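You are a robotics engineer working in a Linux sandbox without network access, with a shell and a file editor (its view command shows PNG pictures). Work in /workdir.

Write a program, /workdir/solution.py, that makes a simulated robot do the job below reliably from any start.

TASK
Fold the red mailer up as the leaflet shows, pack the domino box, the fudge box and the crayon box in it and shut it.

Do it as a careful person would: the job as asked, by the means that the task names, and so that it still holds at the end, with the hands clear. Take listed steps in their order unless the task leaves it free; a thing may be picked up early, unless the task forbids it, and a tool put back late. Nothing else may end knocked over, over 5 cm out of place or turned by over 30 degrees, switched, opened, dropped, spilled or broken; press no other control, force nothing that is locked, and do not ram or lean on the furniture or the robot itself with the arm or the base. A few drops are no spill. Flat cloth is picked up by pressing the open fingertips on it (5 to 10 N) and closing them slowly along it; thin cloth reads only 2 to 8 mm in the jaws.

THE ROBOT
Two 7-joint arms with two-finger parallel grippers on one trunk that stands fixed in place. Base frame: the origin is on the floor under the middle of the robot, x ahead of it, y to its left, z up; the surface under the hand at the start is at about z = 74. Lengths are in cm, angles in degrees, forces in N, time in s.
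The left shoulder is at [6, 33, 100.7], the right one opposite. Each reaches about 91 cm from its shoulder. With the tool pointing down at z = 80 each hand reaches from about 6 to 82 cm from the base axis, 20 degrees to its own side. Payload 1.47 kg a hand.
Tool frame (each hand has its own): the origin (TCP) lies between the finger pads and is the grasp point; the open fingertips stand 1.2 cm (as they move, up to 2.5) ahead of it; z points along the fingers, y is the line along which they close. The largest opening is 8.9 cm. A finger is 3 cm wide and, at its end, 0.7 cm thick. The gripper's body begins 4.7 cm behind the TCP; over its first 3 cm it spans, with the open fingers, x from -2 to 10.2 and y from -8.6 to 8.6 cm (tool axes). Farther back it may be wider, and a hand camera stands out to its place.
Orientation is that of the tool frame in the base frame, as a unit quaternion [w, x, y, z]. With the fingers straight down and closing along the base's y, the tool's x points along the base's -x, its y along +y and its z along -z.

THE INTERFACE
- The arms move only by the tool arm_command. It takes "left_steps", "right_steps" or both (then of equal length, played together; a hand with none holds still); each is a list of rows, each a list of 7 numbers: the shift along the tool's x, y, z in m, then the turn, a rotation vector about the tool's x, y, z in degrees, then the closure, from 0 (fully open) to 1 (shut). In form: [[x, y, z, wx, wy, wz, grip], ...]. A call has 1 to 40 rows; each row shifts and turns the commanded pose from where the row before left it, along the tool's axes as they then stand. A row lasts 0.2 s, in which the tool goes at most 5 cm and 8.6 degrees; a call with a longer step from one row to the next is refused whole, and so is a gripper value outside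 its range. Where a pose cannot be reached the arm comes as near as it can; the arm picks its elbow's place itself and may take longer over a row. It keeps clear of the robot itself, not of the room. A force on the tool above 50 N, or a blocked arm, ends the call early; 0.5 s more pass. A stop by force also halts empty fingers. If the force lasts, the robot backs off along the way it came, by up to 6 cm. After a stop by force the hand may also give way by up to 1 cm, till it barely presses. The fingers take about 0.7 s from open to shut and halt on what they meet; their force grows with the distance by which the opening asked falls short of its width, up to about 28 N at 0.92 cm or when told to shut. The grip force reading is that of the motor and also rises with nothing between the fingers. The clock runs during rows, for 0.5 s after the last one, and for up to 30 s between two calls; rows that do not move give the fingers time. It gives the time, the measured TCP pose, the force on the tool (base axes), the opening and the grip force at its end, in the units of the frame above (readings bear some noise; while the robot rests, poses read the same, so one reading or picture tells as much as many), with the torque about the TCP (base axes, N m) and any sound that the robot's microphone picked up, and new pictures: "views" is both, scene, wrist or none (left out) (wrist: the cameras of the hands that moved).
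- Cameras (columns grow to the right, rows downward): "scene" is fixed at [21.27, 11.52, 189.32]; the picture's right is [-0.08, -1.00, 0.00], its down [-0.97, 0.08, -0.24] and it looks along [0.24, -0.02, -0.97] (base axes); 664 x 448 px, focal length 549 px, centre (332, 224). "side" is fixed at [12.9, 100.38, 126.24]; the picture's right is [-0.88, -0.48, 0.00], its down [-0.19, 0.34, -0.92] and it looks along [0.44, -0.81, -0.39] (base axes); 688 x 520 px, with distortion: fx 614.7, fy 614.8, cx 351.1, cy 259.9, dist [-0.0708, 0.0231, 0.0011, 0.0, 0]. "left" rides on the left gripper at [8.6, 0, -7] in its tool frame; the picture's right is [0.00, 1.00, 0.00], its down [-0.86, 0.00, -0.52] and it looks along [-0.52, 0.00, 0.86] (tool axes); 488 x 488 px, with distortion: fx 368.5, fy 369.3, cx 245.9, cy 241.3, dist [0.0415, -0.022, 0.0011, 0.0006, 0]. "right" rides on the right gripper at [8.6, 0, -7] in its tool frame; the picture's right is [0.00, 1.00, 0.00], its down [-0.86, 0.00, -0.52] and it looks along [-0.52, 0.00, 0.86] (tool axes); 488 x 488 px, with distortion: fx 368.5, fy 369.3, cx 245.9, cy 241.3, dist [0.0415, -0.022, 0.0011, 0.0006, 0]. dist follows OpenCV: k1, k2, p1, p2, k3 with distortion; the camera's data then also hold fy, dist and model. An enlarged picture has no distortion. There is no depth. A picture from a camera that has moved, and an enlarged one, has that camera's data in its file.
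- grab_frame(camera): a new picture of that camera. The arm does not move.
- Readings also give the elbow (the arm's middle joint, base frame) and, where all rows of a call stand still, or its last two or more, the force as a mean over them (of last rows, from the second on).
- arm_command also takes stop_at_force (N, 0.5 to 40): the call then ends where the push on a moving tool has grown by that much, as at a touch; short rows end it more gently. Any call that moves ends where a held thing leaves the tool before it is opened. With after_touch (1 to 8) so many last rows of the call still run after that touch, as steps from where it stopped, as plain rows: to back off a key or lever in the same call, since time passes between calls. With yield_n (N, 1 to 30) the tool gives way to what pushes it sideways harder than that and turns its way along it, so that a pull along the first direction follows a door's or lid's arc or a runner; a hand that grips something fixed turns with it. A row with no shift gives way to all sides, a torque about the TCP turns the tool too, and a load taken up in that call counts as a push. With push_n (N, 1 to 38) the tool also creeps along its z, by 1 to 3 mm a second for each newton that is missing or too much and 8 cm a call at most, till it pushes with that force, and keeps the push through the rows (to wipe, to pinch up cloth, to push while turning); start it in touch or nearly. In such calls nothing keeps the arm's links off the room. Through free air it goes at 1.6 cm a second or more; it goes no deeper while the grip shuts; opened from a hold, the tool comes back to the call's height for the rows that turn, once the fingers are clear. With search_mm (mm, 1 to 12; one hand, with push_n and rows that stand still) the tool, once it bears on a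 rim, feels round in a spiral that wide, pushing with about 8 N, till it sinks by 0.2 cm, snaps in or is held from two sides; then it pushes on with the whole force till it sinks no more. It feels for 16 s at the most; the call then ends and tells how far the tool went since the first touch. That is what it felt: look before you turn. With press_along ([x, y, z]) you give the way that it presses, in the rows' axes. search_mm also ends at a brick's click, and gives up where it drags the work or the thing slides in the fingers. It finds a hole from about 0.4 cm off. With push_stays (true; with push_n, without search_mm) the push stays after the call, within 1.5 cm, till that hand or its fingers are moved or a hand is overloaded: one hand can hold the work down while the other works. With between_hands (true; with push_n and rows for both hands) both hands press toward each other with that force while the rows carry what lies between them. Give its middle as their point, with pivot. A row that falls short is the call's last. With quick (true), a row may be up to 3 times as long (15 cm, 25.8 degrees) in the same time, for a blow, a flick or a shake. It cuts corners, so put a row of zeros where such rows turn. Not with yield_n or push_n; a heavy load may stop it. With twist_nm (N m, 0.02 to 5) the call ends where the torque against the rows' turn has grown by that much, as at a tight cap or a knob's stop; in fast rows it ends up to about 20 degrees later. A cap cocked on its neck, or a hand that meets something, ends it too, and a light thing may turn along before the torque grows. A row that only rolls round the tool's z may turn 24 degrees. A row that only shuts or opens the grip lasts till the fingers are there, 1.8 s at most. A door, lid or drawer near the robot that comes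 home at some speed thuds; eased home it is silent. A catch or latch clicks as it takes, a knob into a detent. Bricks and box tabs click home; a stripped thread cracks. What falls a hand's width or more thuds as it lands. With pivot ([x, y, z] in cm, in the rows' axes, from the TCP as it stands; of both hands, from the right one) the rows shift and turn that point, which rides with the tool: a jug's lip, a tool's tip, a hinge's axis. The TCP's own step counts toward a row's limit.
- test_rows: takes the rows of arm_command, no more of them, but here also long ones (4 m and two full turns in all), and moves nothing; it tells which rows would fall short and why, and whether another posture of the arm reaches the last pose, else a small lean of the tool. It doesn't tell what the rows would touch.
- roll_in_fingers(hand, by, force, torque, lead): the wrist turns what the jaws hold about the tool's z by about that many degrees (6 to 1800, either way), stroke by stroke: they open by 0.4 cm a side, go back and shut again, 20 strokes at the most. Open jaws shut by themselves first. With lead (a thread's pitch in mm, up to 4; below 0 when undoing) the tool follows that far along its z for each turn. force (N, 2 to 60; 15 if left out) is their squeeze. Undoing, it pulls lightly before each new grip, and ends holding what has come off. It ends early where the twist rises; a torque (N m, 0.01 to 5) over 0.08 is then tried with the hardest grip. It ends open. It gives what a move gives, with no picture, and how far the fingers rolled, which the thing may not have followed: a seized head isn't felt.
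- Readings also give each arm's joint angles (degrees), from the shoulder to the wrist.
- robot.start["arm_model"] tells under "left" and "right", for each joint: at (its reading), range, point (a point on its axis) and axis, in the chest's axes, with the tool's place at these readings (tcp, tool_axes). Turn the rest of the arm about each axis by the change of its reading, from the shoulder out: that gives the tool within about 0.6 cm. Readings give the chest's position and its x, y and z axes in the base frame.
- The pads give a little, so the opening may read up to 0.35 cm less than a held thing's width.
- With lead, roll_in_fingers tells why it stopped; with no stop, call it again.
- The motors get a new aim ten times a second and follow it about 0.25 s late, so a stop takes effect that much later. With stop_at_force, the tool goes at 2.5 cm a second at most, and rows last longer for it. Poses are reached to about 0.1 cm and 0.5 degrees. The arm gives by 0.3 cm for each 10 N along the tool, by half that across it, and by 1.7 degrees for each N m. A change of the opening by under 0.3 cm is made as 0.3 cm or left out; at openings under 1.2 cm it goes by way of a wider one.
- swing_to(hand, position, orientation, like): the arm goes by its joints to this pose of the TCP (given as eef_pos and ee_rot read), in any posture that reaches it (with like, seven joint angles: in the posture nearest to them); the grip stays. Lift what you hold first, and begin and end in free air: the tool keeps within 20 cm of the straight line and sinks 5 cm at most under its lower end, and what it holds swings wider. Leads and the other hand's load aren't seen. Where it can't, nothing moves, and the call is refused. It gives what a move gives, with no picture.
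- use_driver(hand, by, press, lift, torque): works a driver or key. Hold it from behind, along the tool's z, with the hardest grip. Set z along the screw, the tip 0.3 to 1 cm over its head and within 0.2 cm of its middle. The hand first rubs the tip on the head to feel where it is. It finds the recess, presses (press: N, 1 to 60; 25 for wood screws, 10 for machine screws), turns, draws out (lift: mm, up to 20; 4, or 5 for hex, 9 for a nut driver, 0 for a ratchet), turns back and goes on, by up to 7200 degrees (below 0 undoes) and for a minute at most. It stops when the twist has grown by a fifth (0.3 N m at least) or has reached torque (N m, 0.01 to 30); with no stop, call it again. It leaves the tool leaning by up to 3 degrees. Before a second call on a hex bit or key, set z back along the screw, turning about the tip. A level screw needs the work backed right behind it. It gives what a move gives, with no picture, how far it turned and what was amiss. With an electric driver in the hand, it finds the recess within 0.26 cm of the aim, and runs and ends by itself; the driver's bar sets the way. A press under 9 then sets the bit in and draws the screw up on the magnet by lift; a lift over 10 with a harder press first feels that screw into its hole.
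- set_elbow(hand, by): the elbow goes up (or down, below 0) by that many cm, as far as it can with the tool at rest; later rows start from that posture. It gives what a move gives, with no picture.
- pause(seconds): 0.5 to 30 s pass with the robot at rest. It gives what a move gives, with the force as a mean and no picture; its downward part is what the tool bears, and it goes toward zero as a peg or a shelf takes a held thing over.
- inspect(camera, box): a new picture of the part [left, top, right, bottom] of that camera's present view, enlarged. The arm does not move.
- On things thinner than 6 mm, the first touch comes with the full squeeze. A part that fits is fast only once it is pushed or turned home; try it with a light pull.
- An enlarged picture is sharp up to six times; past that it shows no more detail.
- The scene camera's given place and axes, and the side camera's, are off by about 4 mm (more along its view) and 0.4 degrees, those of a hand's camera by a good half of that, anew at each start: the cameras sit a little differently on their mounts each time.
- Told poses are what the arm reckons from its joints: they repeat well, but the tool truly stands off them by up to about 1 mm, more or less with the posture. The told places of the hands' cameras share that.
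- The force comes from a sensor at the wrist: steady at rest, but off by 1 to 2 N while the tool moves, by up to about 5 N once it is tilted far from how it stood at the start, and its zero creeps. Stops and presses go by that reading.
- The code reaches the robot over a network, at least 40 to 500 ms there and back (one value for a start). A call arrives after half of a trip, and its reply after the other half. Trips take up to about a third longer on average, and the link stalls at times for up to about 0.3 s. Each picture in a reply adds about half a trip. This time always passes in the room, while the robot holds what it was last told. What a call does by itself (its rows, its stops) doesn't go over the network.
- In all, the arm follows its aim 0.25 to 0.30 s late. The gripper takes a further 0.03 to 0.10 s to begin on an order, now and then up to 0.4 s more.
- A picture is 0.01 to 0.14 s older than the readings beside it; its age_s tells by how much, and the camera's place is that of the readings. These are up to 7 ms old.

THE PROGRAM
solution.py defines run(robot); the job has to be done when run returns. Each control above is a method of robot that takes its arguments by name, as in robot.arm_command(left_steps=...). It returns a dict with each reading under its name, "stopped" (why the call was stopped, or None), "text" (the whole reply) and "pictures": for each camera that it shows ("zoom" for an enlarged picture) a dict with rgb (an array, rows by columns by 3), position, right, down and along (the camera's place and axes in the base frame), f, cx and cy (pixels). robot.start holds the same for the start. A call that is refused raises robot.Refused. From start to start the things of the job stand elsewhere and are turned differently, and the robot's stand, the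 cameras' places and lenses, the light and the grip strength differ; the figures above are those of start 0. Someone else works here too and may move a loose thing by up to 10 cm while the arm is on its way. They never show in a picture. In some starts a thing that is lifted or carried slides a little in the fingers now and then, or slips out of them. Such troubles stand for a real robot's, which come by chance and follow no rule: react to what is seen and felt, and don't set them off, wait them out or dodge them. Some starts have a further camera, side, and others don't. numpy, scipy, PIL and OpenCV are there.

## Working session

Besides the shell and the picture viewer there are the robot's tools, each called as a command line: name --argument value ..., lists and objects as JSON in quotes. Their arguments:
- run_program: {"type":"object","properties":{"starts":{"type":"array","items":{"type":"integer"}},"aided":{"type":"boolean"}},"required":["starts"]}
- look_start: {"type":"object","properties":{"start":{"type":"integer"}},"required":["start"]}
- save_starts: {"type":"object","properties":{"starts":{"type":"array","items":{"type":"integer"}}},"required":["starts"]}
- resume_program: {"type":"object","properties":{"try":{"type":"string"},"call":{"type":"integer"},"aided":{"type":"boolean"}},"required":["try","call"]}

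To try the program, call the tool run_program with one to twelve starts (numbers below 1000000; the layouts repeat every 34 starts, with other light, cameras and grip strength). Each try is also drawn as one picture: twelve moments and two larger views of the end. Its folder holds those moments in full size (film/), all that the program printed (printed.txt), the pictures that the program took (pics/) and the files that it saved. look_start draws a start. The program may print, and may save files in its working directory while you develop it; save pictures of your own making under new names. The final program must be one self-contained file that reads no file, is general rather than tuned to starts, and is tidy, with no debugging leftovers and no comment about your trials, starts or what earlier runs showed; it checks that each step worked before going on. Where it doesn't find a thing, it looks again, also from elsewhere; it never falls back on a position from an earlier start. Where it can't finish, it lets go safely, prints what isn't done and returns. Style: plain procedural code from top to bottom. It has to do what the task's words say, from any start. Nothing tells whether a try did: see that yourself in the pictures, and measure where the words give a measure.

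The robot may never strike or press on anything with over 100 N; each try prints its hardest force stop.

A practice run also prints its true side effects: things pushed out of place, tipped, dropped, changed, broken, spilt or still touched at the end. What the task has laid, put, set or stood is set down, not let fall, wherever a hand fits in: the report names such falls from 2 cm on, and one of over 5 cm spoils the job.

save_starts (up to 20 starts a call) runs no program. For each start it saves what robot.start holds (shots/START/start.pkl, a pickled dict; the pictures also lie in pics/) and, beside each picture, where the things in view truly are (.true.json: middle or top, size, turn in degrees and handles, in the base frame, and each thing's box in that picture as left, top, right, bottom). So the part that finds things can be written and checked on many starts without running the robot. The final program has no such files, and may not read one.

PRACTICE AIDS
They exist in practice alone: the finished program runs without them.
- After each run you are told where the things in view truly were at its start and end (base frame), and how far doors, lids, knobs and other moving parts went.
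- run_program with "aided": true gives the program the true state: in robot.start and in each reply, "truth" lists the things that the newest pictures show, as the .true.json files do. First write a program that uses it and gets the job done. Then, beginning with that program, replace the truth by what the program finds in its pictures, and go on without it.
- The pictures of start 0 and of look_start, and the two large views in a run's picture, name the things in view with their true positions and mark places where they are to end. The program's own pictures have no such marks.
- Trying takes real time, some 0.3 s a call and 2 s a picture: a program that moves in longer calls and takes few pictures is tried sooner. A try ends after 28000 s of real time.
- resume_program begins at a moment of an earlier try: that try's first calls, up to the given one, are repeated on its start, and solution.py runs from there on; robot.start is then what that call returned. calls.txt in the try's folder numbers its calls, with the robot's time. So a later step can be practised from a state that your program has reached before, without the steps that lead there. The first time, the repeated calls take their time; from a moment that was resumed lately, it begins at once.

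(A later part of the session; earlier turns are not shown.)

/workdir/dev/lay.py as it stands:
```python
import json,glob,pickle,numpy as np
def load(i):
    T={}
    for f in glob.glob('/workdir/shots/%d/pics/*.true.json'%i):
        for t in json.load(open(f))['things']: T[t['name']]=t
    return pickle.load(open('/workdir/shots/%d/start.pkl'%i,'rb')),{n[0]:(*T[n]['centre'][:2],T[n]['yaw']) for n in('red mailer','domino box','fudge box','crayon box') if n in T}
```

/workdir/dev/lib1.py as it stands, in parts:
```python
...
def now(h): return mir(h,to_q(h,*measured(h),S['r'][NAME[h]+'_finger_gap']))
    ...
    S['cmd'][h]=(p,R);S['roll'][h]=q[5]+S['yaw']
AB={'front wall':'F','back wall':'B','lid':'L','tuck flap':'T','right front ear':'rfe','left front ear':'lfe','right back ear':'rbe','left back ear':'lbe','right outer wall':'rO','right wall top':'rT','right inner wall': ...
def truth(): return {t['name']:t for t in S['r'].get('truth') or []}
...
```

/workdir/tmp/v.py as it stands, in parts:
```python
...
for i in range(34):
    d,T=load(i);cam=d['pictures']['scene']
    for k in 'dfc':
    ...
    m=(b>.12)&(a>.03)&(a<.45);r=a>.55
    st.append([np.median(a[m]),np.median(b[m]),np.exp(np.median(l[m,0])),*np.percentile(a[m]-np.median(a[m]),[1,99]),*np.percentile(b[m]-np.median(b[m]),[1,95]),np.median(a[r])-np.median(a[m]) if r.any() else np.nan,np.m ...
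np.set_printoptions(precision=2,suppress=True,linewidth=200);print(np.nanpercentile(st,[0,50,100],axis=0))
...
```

View /workdir/tmp/m.png

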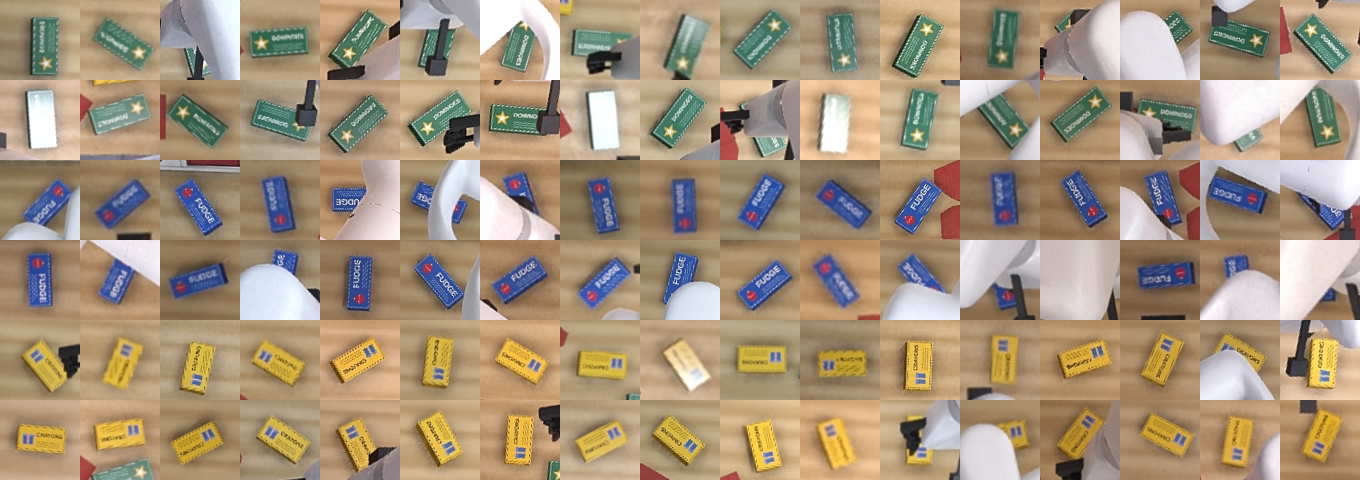

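```bash
mkdir -p /workdir/src && cd /workdir && cat > src/1_model.py <<'E'
"""Fold the red mailer, pack the domino, fudge and crayon boxes in it and shut it.

Lengths are in cm, angles in degrees. A "place" is (x, y, yaw) of a frame on the table. The
mailer's frame lies under the middle of its floor, x to its right side, y toward its lid.
A hand's "pose" is (x, y, z, lean, pitch, roll, gap) of the point between its fingertips in the
frame job.place, mirrored for the left hand, so that x always counts toward the hand's own side.
Lean tips the gripper's body toward +x and pitch toward +y. The hand's camera is on the +y side
at roll 0, on the -x side at 90 and on the -y side at 180.
"""
import itertools
import re
from types import SimpleNamespace

import cv2
import numpy as np
from scipy.optimize import least_squares
from scipy.spatial.transform import Rotation

LEFT, RIGHT = -1, 1
SIDE = {LEFT: "left", RIGHT: "right"}
POSE_FIELDS = ("x", "y", "z", "lean", "pitch", "roll", "gap")
TABLE_Z = 74.0
FULL_GAP = 8.88
FACING = -90.0  # yaw of the mailer with its front wall toward the robot
UPRIGHT_ELBOW = [-21, -14, -9, 123, -2, 70, -110]

# The table is mapped from above, MAP_SCALE pixels to the cm, rows along x, columns along y.
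MAP_CORNER = np.array([5.0, -85.0])
MAP_SHAPE = (240, 350)
MAP_SCALE = 2

BOXES = {"domino box": (11.5, 5.2, "green"),
         "fudge box": (10.5, 4.4, "blue"),
         "crayon box": (9.5, 5.0, "yellow")}
BOX_HEIGHT = 1.6

# The mailer, measured to the middle of the card.
CARD = 0.3
HALF_WIDTH, HALF_DEPTH = 8.32, 5.15
FRONT_HEIGHT, LID_HINGE_Z, LID_LENGTH, SIDE_LENGTH = 7.28, 7.47, 9.95, 15.3
EAR = [(8, 5.45), (12.25, 5.45), (12.68, 5.87), (12.68, 10.65), (10.2, 12.1), (8.15, 12.2)]
WING = [(7.2, 12.67), (8.2, 12.8), (9.24, 13.1), (10.2, 13.6), (11.3, 14.4), (12.54, 15.65),
        (13.55, 16.95), (13.55, 19.5), (7.2, 21.77)]
TUCK = [(6.72, 22.42), (6.7, 26.9), (6.55, 27.7), (6.12, 28.38), (5.4, 28.9), (4.4, 29.1)]

job = SimpleNamespace()


# ---------------------------------------------------------------- geometry

def cos(angle):
    return np.cos(np.radians(angle))


def sin(angle):
    return np.sin(np.radians(angle))


def bearing(vector):
    return np.degrees(np.arctan2(vector[1], vector[0]))


def wrapped(angle, near=0.0):
    """The same angle, within half a turn of `near`."""
    return near + (angle - near + 180) % 360 - 180


def yaw_matrix(yaw):
    return np.array([[cos(yaw), -sin(yaw), 0], [sin(yaw), cos(yaw), 0], [0, 0, 1]])


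def to_base(points, place):
    """Points of a frame on the table, with or without z, in the robot's base frame."""
    n = np.shape(points)[-1]
    return points @ yaw_matrix(place[2])[:n, :n].T + [place[0], place[1], TABLE_Z][:n]


def from_base(points, place):
    n = np.shape(points)[-1]
    return np.subtract(points, [place[0], place[1], TABLE_Z][:n]) @ yaw_matrix(place[2])[:n, :n]


def rectangle(x0, x1, y0, y1):
    return np.array([(x0, y0), (x1, y0), (x1, y1), (x0, y1)], float)


def along_edges(polygon, step=2.0):
    corners = np.array(polygon, float)
    return np.vstack([np.linspace(a, b, int(np.linalg.norm(b - a) / step) + 1, endpoint=False)
                      for a, b in zip(corners, np.roll(corners, -1, axis=0))])


def prism(polygon, z0, z1):
    return np.array([(x, y, z) for z in (z0, z1) for x, y in polygon])


def mailer_panels():
    """name: (panel it hangs on, a point of the crease, the crease's axis, outline when flat)"""
    def symmetric(half):
        return half + [(-x, y) for x, y in reversed(half)]

    panels = {"floor": (None, (0, 0), (1, 0), symmetric([(8.32, -5.15), (8.32, 5.15)])),
              "front": ("floor", (0, -5.15), (-1, 0), symmetric([(8, -5.15), (8, -12.43)])),
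              "back": ("floor", (0, 5.15), (1, 0), symmetric([(8, 5.15), (8, 12.47)])),
              "lid": ("back", (0, 12.47), (1, 0), symmetric([(7.2, 12.47), (7.2, 22.42)])),
              "tuck": ("lid", (0, 22.42), (1, 0), symmetric(TUCK))}
    for sign, side in SIDE.items():
        flaps = [("front ear", "front", [(x, -y) for x, y in EAR]),
                 ("back ear", "back", EAR),
                 ("wing", "lid", WING),
                 ("outer", "floor", rectangle(8.32, 15.62, -5.3, 5.3)),
                 ("top", f"{side} outer", rectangle(15.62, 16.31, -4.9, 4.9)),
                 ("inner", f"{side} top",
                  [(16.31, -4.87), (23.33, -4.55), (23.33, 4.55), (16.31, 4.87)])]
        for name, parent, outline in flaps:
            panels[f"{side} {name}"] = (parent, (sign * outline[0][0], 0), (0, -sign),
                                        [(sign * x, y) for x, y in outline])
    return panels


PANELS = mailer_panels()
BLANK = [np.array(panel[3]) for panel in PANELS.values()]


def mailer_solids(place, folds):
    """The corners of every panel in the base frame, with the creases at the given angles."""
    frames = {None: (np.eye(3), np.array([0, 0, CARD / 2]))}
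    solids = []
    for name, (parent, point, axis, outline) in PANELS.items():
        turn, shift = frames[parent]
        fold = cv2.Rodrigues(np.append(axis, 0) * np.radians(folds.get(name, 0)))[0]
        point = np.append(point, 0)
        turn, shift = frames[name] = turn @ fold, shift + turn @ (point - fold @ point)
        solids.append(to_base(prism(outline, -CARD / 2, CARD / 2) @ turn.T + shift, place))
    return solids


def box_outline(name, margin=0.0):
    half_length, half_width = BOXES[name][0] / 2 + margin, BOXES[name][1] / 2 + margin
    return rectangle(-half_length, half_length, -half_width, half_width)


def require(condition, trouble):
    if not condition:
        raise RuntimeError(trouble)


E
cat > src/2_motion.py <<'E'
# ---------------------------------------------------------------- moving the hands

def pose(x, y, z, lean=0, pitch=0, roll=90, gap=0):
    return np.array([x, y, z, lean, pitch, roll, gap], float)


def changed(old, **fields):
    return np.array([fields.get(name, value) for name, value in zip(POSE_FIELDS, old)], float)


def shifted(old, **fields):
    return old + [fields.get(name, 0) for name in POSE_FIELDS]


def mirrored(hand, own):
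    return own * [hand, 1, 1, hand, 1, hand, 1]


def tool_axes(at):
    tilt = Rotation.from_euler("XYZ", [-at[4], at[3], at[5]], degrees=True).as_matrix()
    return tilt[:, [1, 0, 2]] * [1, 1, -1]


def tool_angles(axes, roll_near):
    """Lean, pitch and roll of a tool with these axes."""
    x, y, z = Rotation.from_matrix(axes[:, [1, 0, 2]] * [1, 1, -1]).as_euler("XYZ", degrees=True)
    return y, -x, wrapped(z, roll_near)


def tip_length(gap):
    """How far the fingertips stand ahead of the TCP: they swing on an arc as they close."""
    return 5.5 * sin(98.55 - 48.7 * gap / FULL_GAP) - 2.99


def with_jaws(at, gap):
    """The pose that results when only the jaws move."""
    tips = at[:3] + tool_axes(at)[:, 2] * (tip_length(gap) - tip_length(at[6]))
    return pose(*tips, *at[3:6], gap)


def tcp_of(hand, at, place):
    at = mirrored(hand, at)
    axes = yaw_matrix(place[2]) @ tool_axes(at)
    return to_base(at[:3], place) - axes[:, 2] * tip_length(at[6]), axes


def pose_of(hand, position, axes, gap):
    tips = from_base(position + axes[:, 2] * tip_length(gap), job.place)
    angles = tool_angles(yaw_matrix(-job.place[2]) @ axes, job.roll[hand] - job.place[2])
    return mirrored(hand, pose(*tips, *angles, gap))


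def reading(hand, name):
    return job.reply[f"{SIDE[hand]}_{name}"]


def measured_tcp(hand):
    return (np.array(reading(hand, "eef_pos"), float),
            Rotation.from_quat(np.roll(reading(hand, "ee_rot"), -1)).as_matrix())


def measured(hand):
    return pose_of(hand, *measured_tcp(hand), reading(hand, "finger_gap"))


def aimed(hand):
    return pose_of(hand, *job.aim[hand], job.gap[hand])


def shoulder(hand):
    return np.array([6.0, -33.0 * hand, 100.7])


def spare_reach(hand, at, place):
    """How much farther the arm could stretch with the hand at this pose."""
    position, axes = tcp_of(hand, at, place)
    arm = position - shoulder(hand)
    along = arm @ axes[:, 2]
    across = np.linalg.norm(arm - along * axes[:, 2])
    return 64.3 - np.hypot(along - 25.5, across - 7.6)


def row_to(hand, at, place):
    """The row of arm_command that takes the hand's aim to this pose."""
    (old_position, old_axes), (position, axes) = job.aim[hand], tcp_of(hand, at, place)
    job.aim[hand], job.gap[hand], job.roll[hand] = (position, axes), at[6], hand * at[5] + place[2]
    turn = Rotation.from_matrix(old_axes.T @ axes).as_rotvec(degrees=True)
    closure = np.clip(1 - at[6] / FULL_GAP, 0, 1)
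    return np.r_[(position - old_position) @ old_axes / 100, turn, closure].tolist()


def move_hands(hands, stations, step=3.0, touch=None):
    """Go through stations of (place, a pose for each hand) in rows of at most `step` cm.

    With `touch` (N) the move ends where it meets that force, and then returns True.
    """
    path = [np.concatenate([job.place] + [aimed(hand) for hand in hands])]
    for station in stations:
        goal = np.concatenate(station)
        frame, poses = (goal - path[-1])[:3], (goal - path[-1])[3:].reshape(-1, 7)
        way = (np.linalg.norm(poses[:, :3], axis=1).max() + np.linalg.norm(frame[:2])
               + 0.3 * abs(frame[2]))
        turn = np.abs(poses[:, 3:6]).sum(axis=1).max() + abs(frame[2])
        path.extend(np.linspace(path[-1], goal, int(max(way / step, turn / 8)) + 2)[1:])
    path = path[1:]
    options = {"stop_at_force": touch} if touch else {}
    restarts = 0
    while path:
        rows = {f"{SIDE[hand]}_steps": [row_to(hand, point[3 + 7 * i:10 + 7 * i], point[:3])
                                        for point in path[:40]] for i, hand in enumerate(hands)}
        job.reply = job.robot.arm_command(**rows, **options)
        text = job.reply["text"]
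        job.clicks += len(re.findall(r"heard:.*click", text))
        cut = re.search(r"(?:stopped in|out of reach.*?) rows? (\d+)", text)
        done = int(cut.group(1)) if cut else min(40, len(path))
        last = path[done - 1]
        job.place = last[:3]
        if cut or job.reply["stopped"]:
            for i, hand in enumerate(hands):
                job.aim[hand], job.roll[hand] = measured_tcp(hand), hand * last[8 + 7 * i] + last[2]
            if touch and "as much as was asked" in text:
                return True
            restarts += 1
            require("left the tool" in text and restarts < 4,
                    job.reply["stopped"] or "a pose is out of the arm's reach")
            done -= 1
        path = path[done:]
    return False


def move(hand, *poses, step=3.0, touch=None):
    return move_hands([hand], [(job.place, at) for at in poses], step, touch)


def nudge(hand, step=1.0, **fields):
    move(hand, shifted(aimed(hand), **fields), step=step)


def swing(hand, at, place, like):
    position, axes = tcp_of(hand, changed(at, gap=job.gap[hand]), place)
    job.reply = job.robot.swing_to(
        hand=SIDE[hand], position=position.tolist(), like=list(like),
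        orientation=np.roll(Rotation.from_matrix(axes).as_quat(), 1).tolist())
    job.aim[hand], job.roll[hand] = (position, axes), hand * at[5] + place[2]


def settle(hand):
    """Rows are relative, so in free air take out whatever error they have gathered."""
    error = np.abs(measured(hand) - aimed(hand))
    if error[:3].max() > 0.15 or error[3:6].max() > 0.6:
        swing(hand, aimed(hand), job.place, reading(hand, "joint angles"))


def travel(hand, *poses):
    """Move through free air."""
    move(hand, *poses)
    settle(hand)


def park(*hands):
    """Take free hands up and back beside the robot, out of the scene camera's way."""
    for hand in hands:
        if aimed(hand)[2] < 18:
            move(hand, changed(aimed(hand), z=18))
        swing(hand, pose(58, 0, 26), (24, 0, FACING), UPRIGHT_ELBOW)


def set_jaws(hand, gap):
    """Move the jaws alone and return the opening that they reach."""
    move(hand, with_jaws(aimed(hand), gap))
    return reading(hand, "finger_gap")


def let_go(hand, gap=3.0):
    """Open the jaws and draw the fingers back along their length."""
    set_jaws(hand, gap)
    at = aimed(hand)
    travel(hand, pose(*(at[:3] - 9 * tool_axes(at)[:, 2]), *at[3:]))


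E
cat > src/3_vision.py <<'E'
# ---------------------------------------------------------------- seeing

def project(picture, points):
    """Pixel positions of base frame points."""
    rays = points - np.array(picture["position"])
    depth = np.maximum(rays @ picture["along"], 1e-3)
    x, y = rays @ picture["right"] / depth, rays @ picture["down"] / depth
    if picture.get("dist") is not None:
        k1, k2, p1, p2, k3 = picture["dist"]
        x, y = np.clip(x, -1, 1), np.clip(y, -1, 1)
        r2 = x * x + y * y
        radial = 1 + r2 * (k1 + r2 * (k2 + r2 * k3))
        x, y = (x * radial + 2 * p1 * x * y + p2 * (r2 + 2 * x * x),
                y * radial + 2 * p2 * x * y + p1 * (r2 + 2 * y * y))
    return np.stack([picture["cx"] + picture["f"] * x - 0.5,
                     picture["cy"] + picture.get("fy", picture["f"]) * y - 0.5], axis=-1)


def corrected(picture):
    return dict(picture, position=picture["position"] + job.scene_offset)


def scene_picture(around=None, radius=30):
    """The scene camera's whole view, or the part around a place, enlarged."""
    if around is None:
        job.scene = job.robot.grab_frame(camera="scene")["pictures"]["scene"]
        return corrected(job.scene)
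    ring = [(radius * cos(angle), 6 + radius * sin(angle)) for angle in range(0, 360, 30)]
    pixels = project(job.scene, to_base(prism(ring, 0, 10), around))
    size = job.scene["rgb"].shape[1::-1]
    box = np.clip([pixels.min(axis=0), pixels.max(axis=0)], 0, size).astype(int).ravel().tolist()
    return corrected(job.robot.inspect(camera="scene", box=box)["pictures"]["zoom"])


def hand_picture(hand):
    return job.robot.grab_frame(camera=SIDE[hand])["pictures"][SIDE[hand]]


def colour_masks(picture):
    """Sort the pixels by their colour relative to the table's wood, which cancels the light."""
    rgb = cv2.GaussianBlur(picture["rgb"].astype(np.float32), (0, 0), 0.9) + 4
    warm, gold = np.log(rgb[..., 0] / rgb[..., 1]), np.log(rgb[..., 1] / rgb[..., 2])
    wood = (warm > 0.05) & (warm < 0.42) & (gold > 0.14) & (gold < 0.6) & (rgb[..., 1] > 60)
    require(wood.sum() > 500, "the table is not in view")
    warm, gold = warm - np.median(warm[wood]), gold - np.median(gold[wood])
    light = rgb[..., 1] / np.median(rgb[..., 1][wood])
    glare = (light > 1.25) & (rgb[..., 1] > 205)
    return {"table": ((warm > -0.11) & (warm < 0.18) & (gold > -0.14) & (gold < 0.28)
                      & (warm + gold > -0.19) & (light > 0.35) & ~glare),
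            "red": (warm > 0.27) & (gold < 0.15),
            "green": (warm < -0.33) & (gold > -0.36),
            "blue": (gold < -0.55) & (warm < -0.3),
            "yellow": (gold > 0.28) & (warm < 0.2),
            "glare": glare}


def map_cells(points):
    """Row and column indices of the table map for base frame points."""
    cells = np.rint((points - MAP_CORNER) * MAP_SCALE).astype(int)
    return tuple(np.clip(cells[..., i], 0, MAP_SHAPE[i] - 1) for i in range(2))


def map_points():
    return np.moveaxis(np.indices(MAP_SHAPE), 0, -1) / MAP_SCALE + MAP_CORNER


def from_above(picture, masks, height=0.0):
    """The picture's masks as maps of the table."""
    points = np.dstack([map_points(), np.full(MAP_SHAPE, TABLE_Z + height)])
    pixels = project(picture, points).clip(-9, 9999).astype(np.float32)
    return {name: cv2.remap(mask.astype(np.float32), pixels, None, cv2.INTER_LINEAR)
            for name, mask in masks.items()}


def drawn(polygons, place, shape=MAP_SHAPE, corner=MAP_CORNER):
    """A map that is 1 where the polygons lie when their frame is at this place."""
    image = np.zeros(shape, np.float32)
    for polygon in polygons:
        cells = (to_base(polygon, place) - corner)[:, ::-1] * MAP_SCALE
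        cv2.fillPoly(image, [np.rint(cells * 16).astype(np.int32)], 1, shift=4)
    return image


def stencil(polygons, yaw, radius):
    return drawn(polygons, (0, 0, yaw), (2 * radius * MAP_SCALE + 1,) * 2, -radius)


def mean_under(image, kernel):
    return cv2.filter2D(image, -1, kernel / kernel.sum(), borderType=cv2.BORDER_CONSTANT)


def distance_from(mask):
    return cv2.distanceTransform(np.uint8(mask < 0.5), cv2.DIST_L2, 5) / MAP_SCALE


def best_place(scores, yaws):
    index, row, column = np.unravel_index(np.argmax(scores), np.shape(scores))
    return scores[index][row, column], np.append(map_points()[row, column], yaws[index])


def outline_pixels(thing, table):
    """Points of the mask's outline that have bare table just outside them."""
    smooth = cv2.GaussianBlur(thing.astype(np.float32), (0, 0), 1.5)
    contours = cv2.findContours(np.uint8(smooth > 0.5), cv2.RETR_LIST, cv2.CHAIN_APPROX_NONE)[0]
    points = np.vstack([c[::3, 0] for c in contours if len(c) > 40] + [np.zeros((0, 2), int)])
    outward = -np.stack(np.gradient(smooth)[::-1], axis=-1)[points[:, 1], points[:, 0]]
    outward /= np.linalg.norm(outward, axis=1, keepdims=True) + 1e-9
    keep = np.ones(len(points), bool)
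    for distance, mask in ((-3, thing), (4, table), (7, table)):
        probe = np.rint(points + distance * outward).astype(int)
        probe = probe.clip(0, np.subtract(thing.shape[::-1], 1))
        keep &= mask[probe[:, 1], probe[:, 0]]
    return (points + 0.5 * outward)[keep]


def outside_by(picture, pixels, solids):
    """How far each pixel lies outside the joint silhouette of some convex prisms, in pixels."""
    distances = []
    for solid in solids:
        corners = project(picture, solid)
        hull = corners[cv2.convexHull(corners.astype(np.float32), returnPoints=False)[:, 0]]
        edges = np.roll(hull, -1, axis=0) - hull
        normals = edges[:, ::-1] * [1, -1] / (np.linalg.norm(edges, axis=1, keepdims=True) + 1e-9)
        normals = np.vstack([normals, np.eye(2), -np.eye(2)]).T
        distances.append((pixels @ normals - (hull @ normals).max(axis=0)).max(axis=1))
    return np.min(distances, axis=0)


def fit_outline(picture, pixels, solids_at, guess, leeway):
    """Adjust a model's values until its silhouette runs along the outline pixels.

    Returns the values, the length of outline that agrees with them and its share of the whole.
    """
    values = guess = np.array(guess, float)
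    if len(pixels) < 10:
        return values, 0.0, 0.0
    depth = (np.append(guess[:2], TABLE_Z) - picture["position"]) @ picture["along"]
    pixel_size = depth / picture["f"]

    def misfit(trial):
        return np.append(outside_by(picture, pixels, solids_at(trial)) * pixel_size,
                         0.1 * (trial - guess) / leeway)

    for tolerance in (0.8, 0.25, 0.1):
        values = least_squares(misfit, values, loss="cauchy", f_scale=tolerance, x_scale=leeway,
                               ftol=1e-3, max_nfev=15).x
    agrees = np.abs(misfit(values)[:len(pixels)]) < 0.35
    return values, agrees.sum() * 3 * pixel_size, agrees.mean()


def fit_mailer(picture, guess, creases=()):
    """The mailer's place and the angles of the named creases, or None if it isn't there."""
    masks = colour_masks(picture)
    values, length, share = fit_outline(
        picture, outline_pixels(masks["red"], masks["table"]),
        lambda trial: mailer_solids(trial[:3], {**job.folds, **dict(zip(creases, trial[3:]))}),
        [*guess, *(job.folds.get(name, 0) for name in creases)],
        np.array([1, 1, 4] + [20] * len(creases), float))
    return values if length > 15 and share > 0.6 else None


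def track_mailer(*creases):
    """Bring job.place and the named creases up to date; tell whether the mailer looks as meant."""
    values = fit_mailer(scene_picture(job.place, 25), job.place, creases)
    if values is not None:
        job.place = values[:3]
        job.folds.update(zip(creases, values[3:]))
    return values is not None


def calibrate_scene_camera(limit):
    """With the mailer held at job.place, take out the scene camera's mounting error."""
    values = fit_mailer(scene_picture(job.place), job.place)
    if values is None or np.linalg.norm(values[:2] - job.place[:2]) > limit:
        return False
    job.scene_offset = job.scene_offset + np.append(job.place[:2] - values[:2], 0)
    return True


def find_mailer(picture):
    """Search the whole table for the mailer as it is folded now."""
    maps = from_above(picture, colour_masks(picture))
    plan = [cv2.convexHull(solid[:, :2].astype(np.float32))[:, 0]
            for solid in mailer_solids((0, 0, 0), job.folds)]
    yaws = np.arange(-270, 90, 6)
    scores = np.array([mean_under(maps["red"] - maps["table"], stencil(plan, yaw, 30))
                       for yaw in yaws])
    for _ in range(4):
        guess = best_place(scores, yaws)[1]
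        place = fit_mailer(scene_picture(guess), guess)
        if place is not None:
            return place
        scores[np.abs(wrapped(yaws - guess[2])) < 25] = -1
    return None


def find_boxes(picture, names):
    """The places of those of the named boxes that lie on the table in this picture."""
    masks = colour_masks(picture)
    maps = from_above(picture, dict(masks, solid=~masks["table"] & ~masks["red"]), BOX_HEIGHT / 2)
    yaws = np.arange(0, 180, 10)
    scores = {}
    for name, (_, _, colour) in BOXES.items():
        rivals = sum(maps[box[2]] for box in BOXES.values()) - maps[colour]
        face = np.maximum(maps[colour], np.maximum(0.75 * maps["glare"], 0.55 * maps["solid"]))
        ground = (maps["table"] + maps["red"] + rivals).clip(0, 1)
        scores[name] = []
        for yaw in yaws:
            inner, edge, outer = (stencil([box_outline(name, margin)], yaw, 9)
                                  for margin in (-0.3, 0.3, 1.5))
            on_table = mean_under(maps["table"], outer - edge) > 0.25
            scores[name].append(mean_under(face, inner) * mean_under(ground, outer - edge)
                                * on_table)
    found = {}
    vacant = np.ones(MAP_SHAPE)
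    while scores:
        best = {name: best_place(np.array(score) * vacant, yaws) for name, score in scores.items()}
        name = max(best, key=lambda candidate: best[candidate][0])
        score, guess = best[name]
        del scores[name]
        if score > 0.42:
            vacant *= 1 - drawn([box_outline(name, 1.5)], guess)
            found[name] = guess
    pixels = outline_pixels(~masks["table"] & ~masks["red"], masks["table"])
    return {name: fit_box(picture, pixels, name, found[name]) for name in names if name in found}


def fit_box(picture, pixels, name, guess):
    def solids_at(place):
        return [to_base(prism(box_outline(name), 0, BOX_HEIGHT), place)]

    near = outside_by(picture, pixels, [to_base(prism(box_outline(name, 1), 0, BOX_HEIGHT), guess)])
    place, length, _ = fit_outline(picture, pixels[near < 0], solids_at, guess, np.array([1, 1, 9]))
    return place if length > 12 else guess


def find_table_edge(table):
    """The x of the table's near edge, from the columns of the map where it can be seen."""
    solid = cv2.morphologyEx(table, cv2.MORPH_OPEN, np.ones((8, 4), np.uint8)) > 0.5
    starts = solid.argmax(axis=0)[solid.any(axis=0)] / MAP_SCALE + MAP_CORNER[0]
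    require(len(starts), "the table's edge is not in view")
    alike = np.abs(starts[:, None] - starts) < 1.1
    return starts[alike[alike.sum(axis=1).argmax()]].mean() - 0.5 / MAP_SCALE


def survey(names):
    """Look over the table with the hands parked: the mailer, the named boxes and free room."""
    for _ in range(3):
        picture = scene_picture()
        mailer = find_mailer(picture)
        if mailer is not None:
            break
    require(mailer is not None, "the mailer can't be found")
    boxes = find_boxes(picture, names)
    table = from_above(picture, colour_masks(picture))["table"]
    edge = find_table_edge(table)
    flat = drawn(BLANK, mailer) * (not job.folds) + sum(drawn([box_outline(name)], place)
                                                        for name, place in boxes.items())
    unknown = np.uint8((table < 0.5) & (distance_from(flat) > 1.2))
    unknown = cv2.morphologyEx(unknown, cv2.MORPH_OPEN, np.ones((7, 7), np.uint8))
    return SimpleNamespace(
        mailer=mailer, boxes=boxes, edge=edge, room=distance_from(unknown),
        clearance=distance_from(unknown * (map_points()[..., 0] > edge + 30)))


E
cat > dev/vtest.py <<'E'
import sys,time;sys.path.insert(0,'dev')
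from lay import load
for f in('1_model','2_motion','3_vision'): exec(open('src/%s.py'%f).read())
np.set_printoptions(precision=1,suppress=True,linewidth=200)
class Fake:
    def __init__(s,d): s.p=d['pictures']['scene']
    def grab_frame(s,camera): return {'pictures':{'scene':s.p}}
    def inspect(s,camera,box): return {'pictures':{'zoom':s.p}}
ims=[];V={}
for i in range(34):
    d,T=load(i);job.robot=Fake(d);job.folds={};job.scene_offset=np.zeros(3);t=time.time()
    try: v=survey(list(BOXES))
    except RuntimeError as e: print(i,e);continue
    V[i]=v
    e=v.mailer-T['r'];e[2]=wrapped(e[2])
    print(i,'%.1fs'%(time.time()-t),'edge %.1f'%v.edge,e,*[n[0]+str(np.r_[p[:2]-T[n[0]][:2]-e[:2],wrapped(2*(p[2]-T[n[0]][2]))/2]) for n,p in v.boxes.items()])
    m=from_above(job.scene,colour_masks(job.scene));im=np.dstack([m['table']*.6+m['blue']+m['glare'],m['table']*.6+m['green']+m['yellow']+m['glare'],m['table']*.6+m['red']+m['yellow']+m['glare']]).clip(0,1)*255
    im[v.clearance==0]=im[v.clearance==0]*.5+[70,0,40]
    ims.append(cv2.resize(np.uint8(im[::-1,::-1]),None,fx=.65,fy=.65,interpolation=cv2.INTER_AREA))
ims+=[ims[0]*0]*9
cv2.imwrite('tmp/m.png',np.vstack([np.hstack(ims[i*7:i*7+7]) for i in range(5)]))
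import pickle;pickle.dump(V,open('tmp/surveys.pkl','wb'))
E
python3 dev/vtest.py
```

```text
0 1.3s edge 23.9 [-0.9 -1.1 -0.9] d[-0.2  0.1 -0.8] f[ 0.5 -0.6  3. ] c[-0.2  0.1  1.1]
1 1.3s edge 23.8 [-0.7 -0.4  0. ] d[ 0.  -0.4 -0.3] f[0.2 0.6 0.3] c[ 0.1 -0.1 -1.5]
2 1.2s edge 57.1 [-1.3  0.6 -0.6] f[-0.4  0.   0.4] c[-0.1  0.1 -0.2]
3 1.2s edge 38.8 [-0.6  0.3  0.1] d[ 0.2 -0.1  1.3] f[-0.1  0.6 -0.4] c[0.1 0.1 0.6]
4 1.7s edge 29.5 [ 0.   0.4 -0.1] d[ 0.1  0.  -0.2] c[0.  0.2 0.3]
5 1.7s edge 34.1 [-0.3  0.4  0.7] d[-0.6  0.1 -0. ] f[-0.6  0.1 -6.3] c[0.  0.1 0.6]
6 1.2s edge 29.6 [-0.2 -0.2 -0.6] d[-0.1 -0.3 -3. ] c[ 0.   0.  -1.4]
7 1.6s edge 39.0 [-0.9 -0.4  0.3] d[ 0.3 -0.1  1.2] f[ 0.1  0.1 -0.3] c[ 0.1  0.  -0. ]
8 1.7s edge 28.7 [-1.1 -0.9 -0.2] d[ 0.5 -1.  -2.4] f[-0.3  0.6  0.7] c[-0.3 -0.2  5.7]
9 1.3s edge 34.6 [-0.1 -0.3  0.6] d[ 0.4 -0.1 -0.6] f[-0.1 -0.1  0.6] c[ 0.3 -0.  -0.2]
10 1.2s edge 39.3 [-0.7 -0.6  0.3] d[0.  0.1 0.2] f[-0.3  0.3  2.6] c[0.1 0.2 1. ]
11 1.2s edge 50.7 [-1.1  0.4  0.1] d[ 0.1 -0.  -0.4] f[-0.3  0.  -1.3] c[0.  0.1 0.3]
12 1.2s edge 30.1 [ 0.2 -0.8  0.1] d[ 0.3 -0.1  0.2] f[-0.   0.5 -0.7] c[ 0.1  0.1 -1.5]
13 1.2s edge 45.2 [ 0.3 -0.6 -0.4] f[ 0.1  0.4 -0.5] c[-0.  -0.1  0.1]
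14 1.3s edge 34.8 [ 0.3 -0.5 -0.2] f[ 0.2 -0.   3. ] c[-0.1  0.  -0.3]
15 1.3s edge 25.4 [ 1.   0.4 -0.2] d[-0.4 -0.2  1.5] f[-0.4 -0.   1.1] c[-0.1 -0.3  0.1]
16 1.2s edge 28.8 [-0.5 -0.3  0.1] d[-0.2 -0.4  0.2] f[  6.6 -67.7  36. ] c[-0.1 -0.   1.4]
17 1.6s edge 46.9 [ 0.1 -0.1  0.4] d[ 0.5 -0.1 -1.6] f[-0.3  0.2 -2.3] c[0.2 0.  0.9]
18 1.3s edge 25.8 [1.2 0.2 0.4] d[ 0.1 -0.1 -1.3] f[-1.6  0.7 -4. ] c[0.2 0.  0.5]
19 1.3s edge 29.7 [-0.3  0.5 -0.5] d[-0.1  0.  -0.8] f[-0.3 -0.2 -0.3] c[-0.2  0.1  0.5]
20 1.4s edge 29.9 [ 0.3 -0.3 -0.1] d[-0.5 -0.4 -1.5] c[-0.1 -0.3  1.6]
21 1.8s edge 33.8 [-0.7  0.2 -0. ] d[0.  0.1 0.8] f[ 0.3  0.3 -0.7] c[-0.1  0.2  1. ]
22 1.8s edge 29.3 [0.1 0.1 1. ] d[0.6 0.  1. ] f[-0.2  0.4  1.3] c[0.3 0.1 0.6]
23 1.8s edge 29.8 [0.1 0.3 0.5] d[ 0.  -0.   0.5] f[-0.1 -0.4  1.9] c[-0.1  0.1  0.9]
24 1.4s edge 29.2 [-0.2 -0.6  0.1] d[ 0.1 -0.1 -0.6] f[-0.6  0.1 -5. ] c[ 0.2  0.4 -0.3]
25 1.3s edge 39.9 [0.2 0.2 0.1] d[0.2 0.1 0.9] f[-0.  -0.  -0.8] c[-0.1  0.2 -0.2]
26 1.6s edge 33.9 [-1.  -0.6 -0.3] f[0.1 0.  0.6] c[-0.1  0.  -0. ]
27 1.3s edge 34.6 [-0.4  1.  -0.9] d[ 0.2 -0.1 -1.8] f[ 0.3 -0.1  4. ] c[-0.1 -0.1  0.8]
28 1.7s edge 29.4 [0.  0.2 0.5] d[ 0.2 -0.1  0.4] f[ 1.1  0.2 10. ] c[ 18.9  37.4 -89. ]
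29 1.6s edge 29.4 [ 0.3 -0.8  0.7] d[25.4 12.4 41. ]
30 1.6s edge 35.5 [ 1.1 -0.2  0.5] d[ 0.1 -0.1  0.8] c[ 0.1  0.2 -0.9]
31 1.6s edge 25.6 [ 1.  -1.1  0.2] d[ 0.1 -0.5  0.5] f[0.1 0.3 2.9] c[ 0.1 -0.2 -0.3]
32 1.4s edge 34.4 [-0.3  0.5  0.5] c[0.1 0.1 0.2]
33 1.3s edge 30.8 [ 1.2 -0.4 -0.2] d[-0.4  0.1 -0.5] c[-0.3  0.1 -2.6]
```

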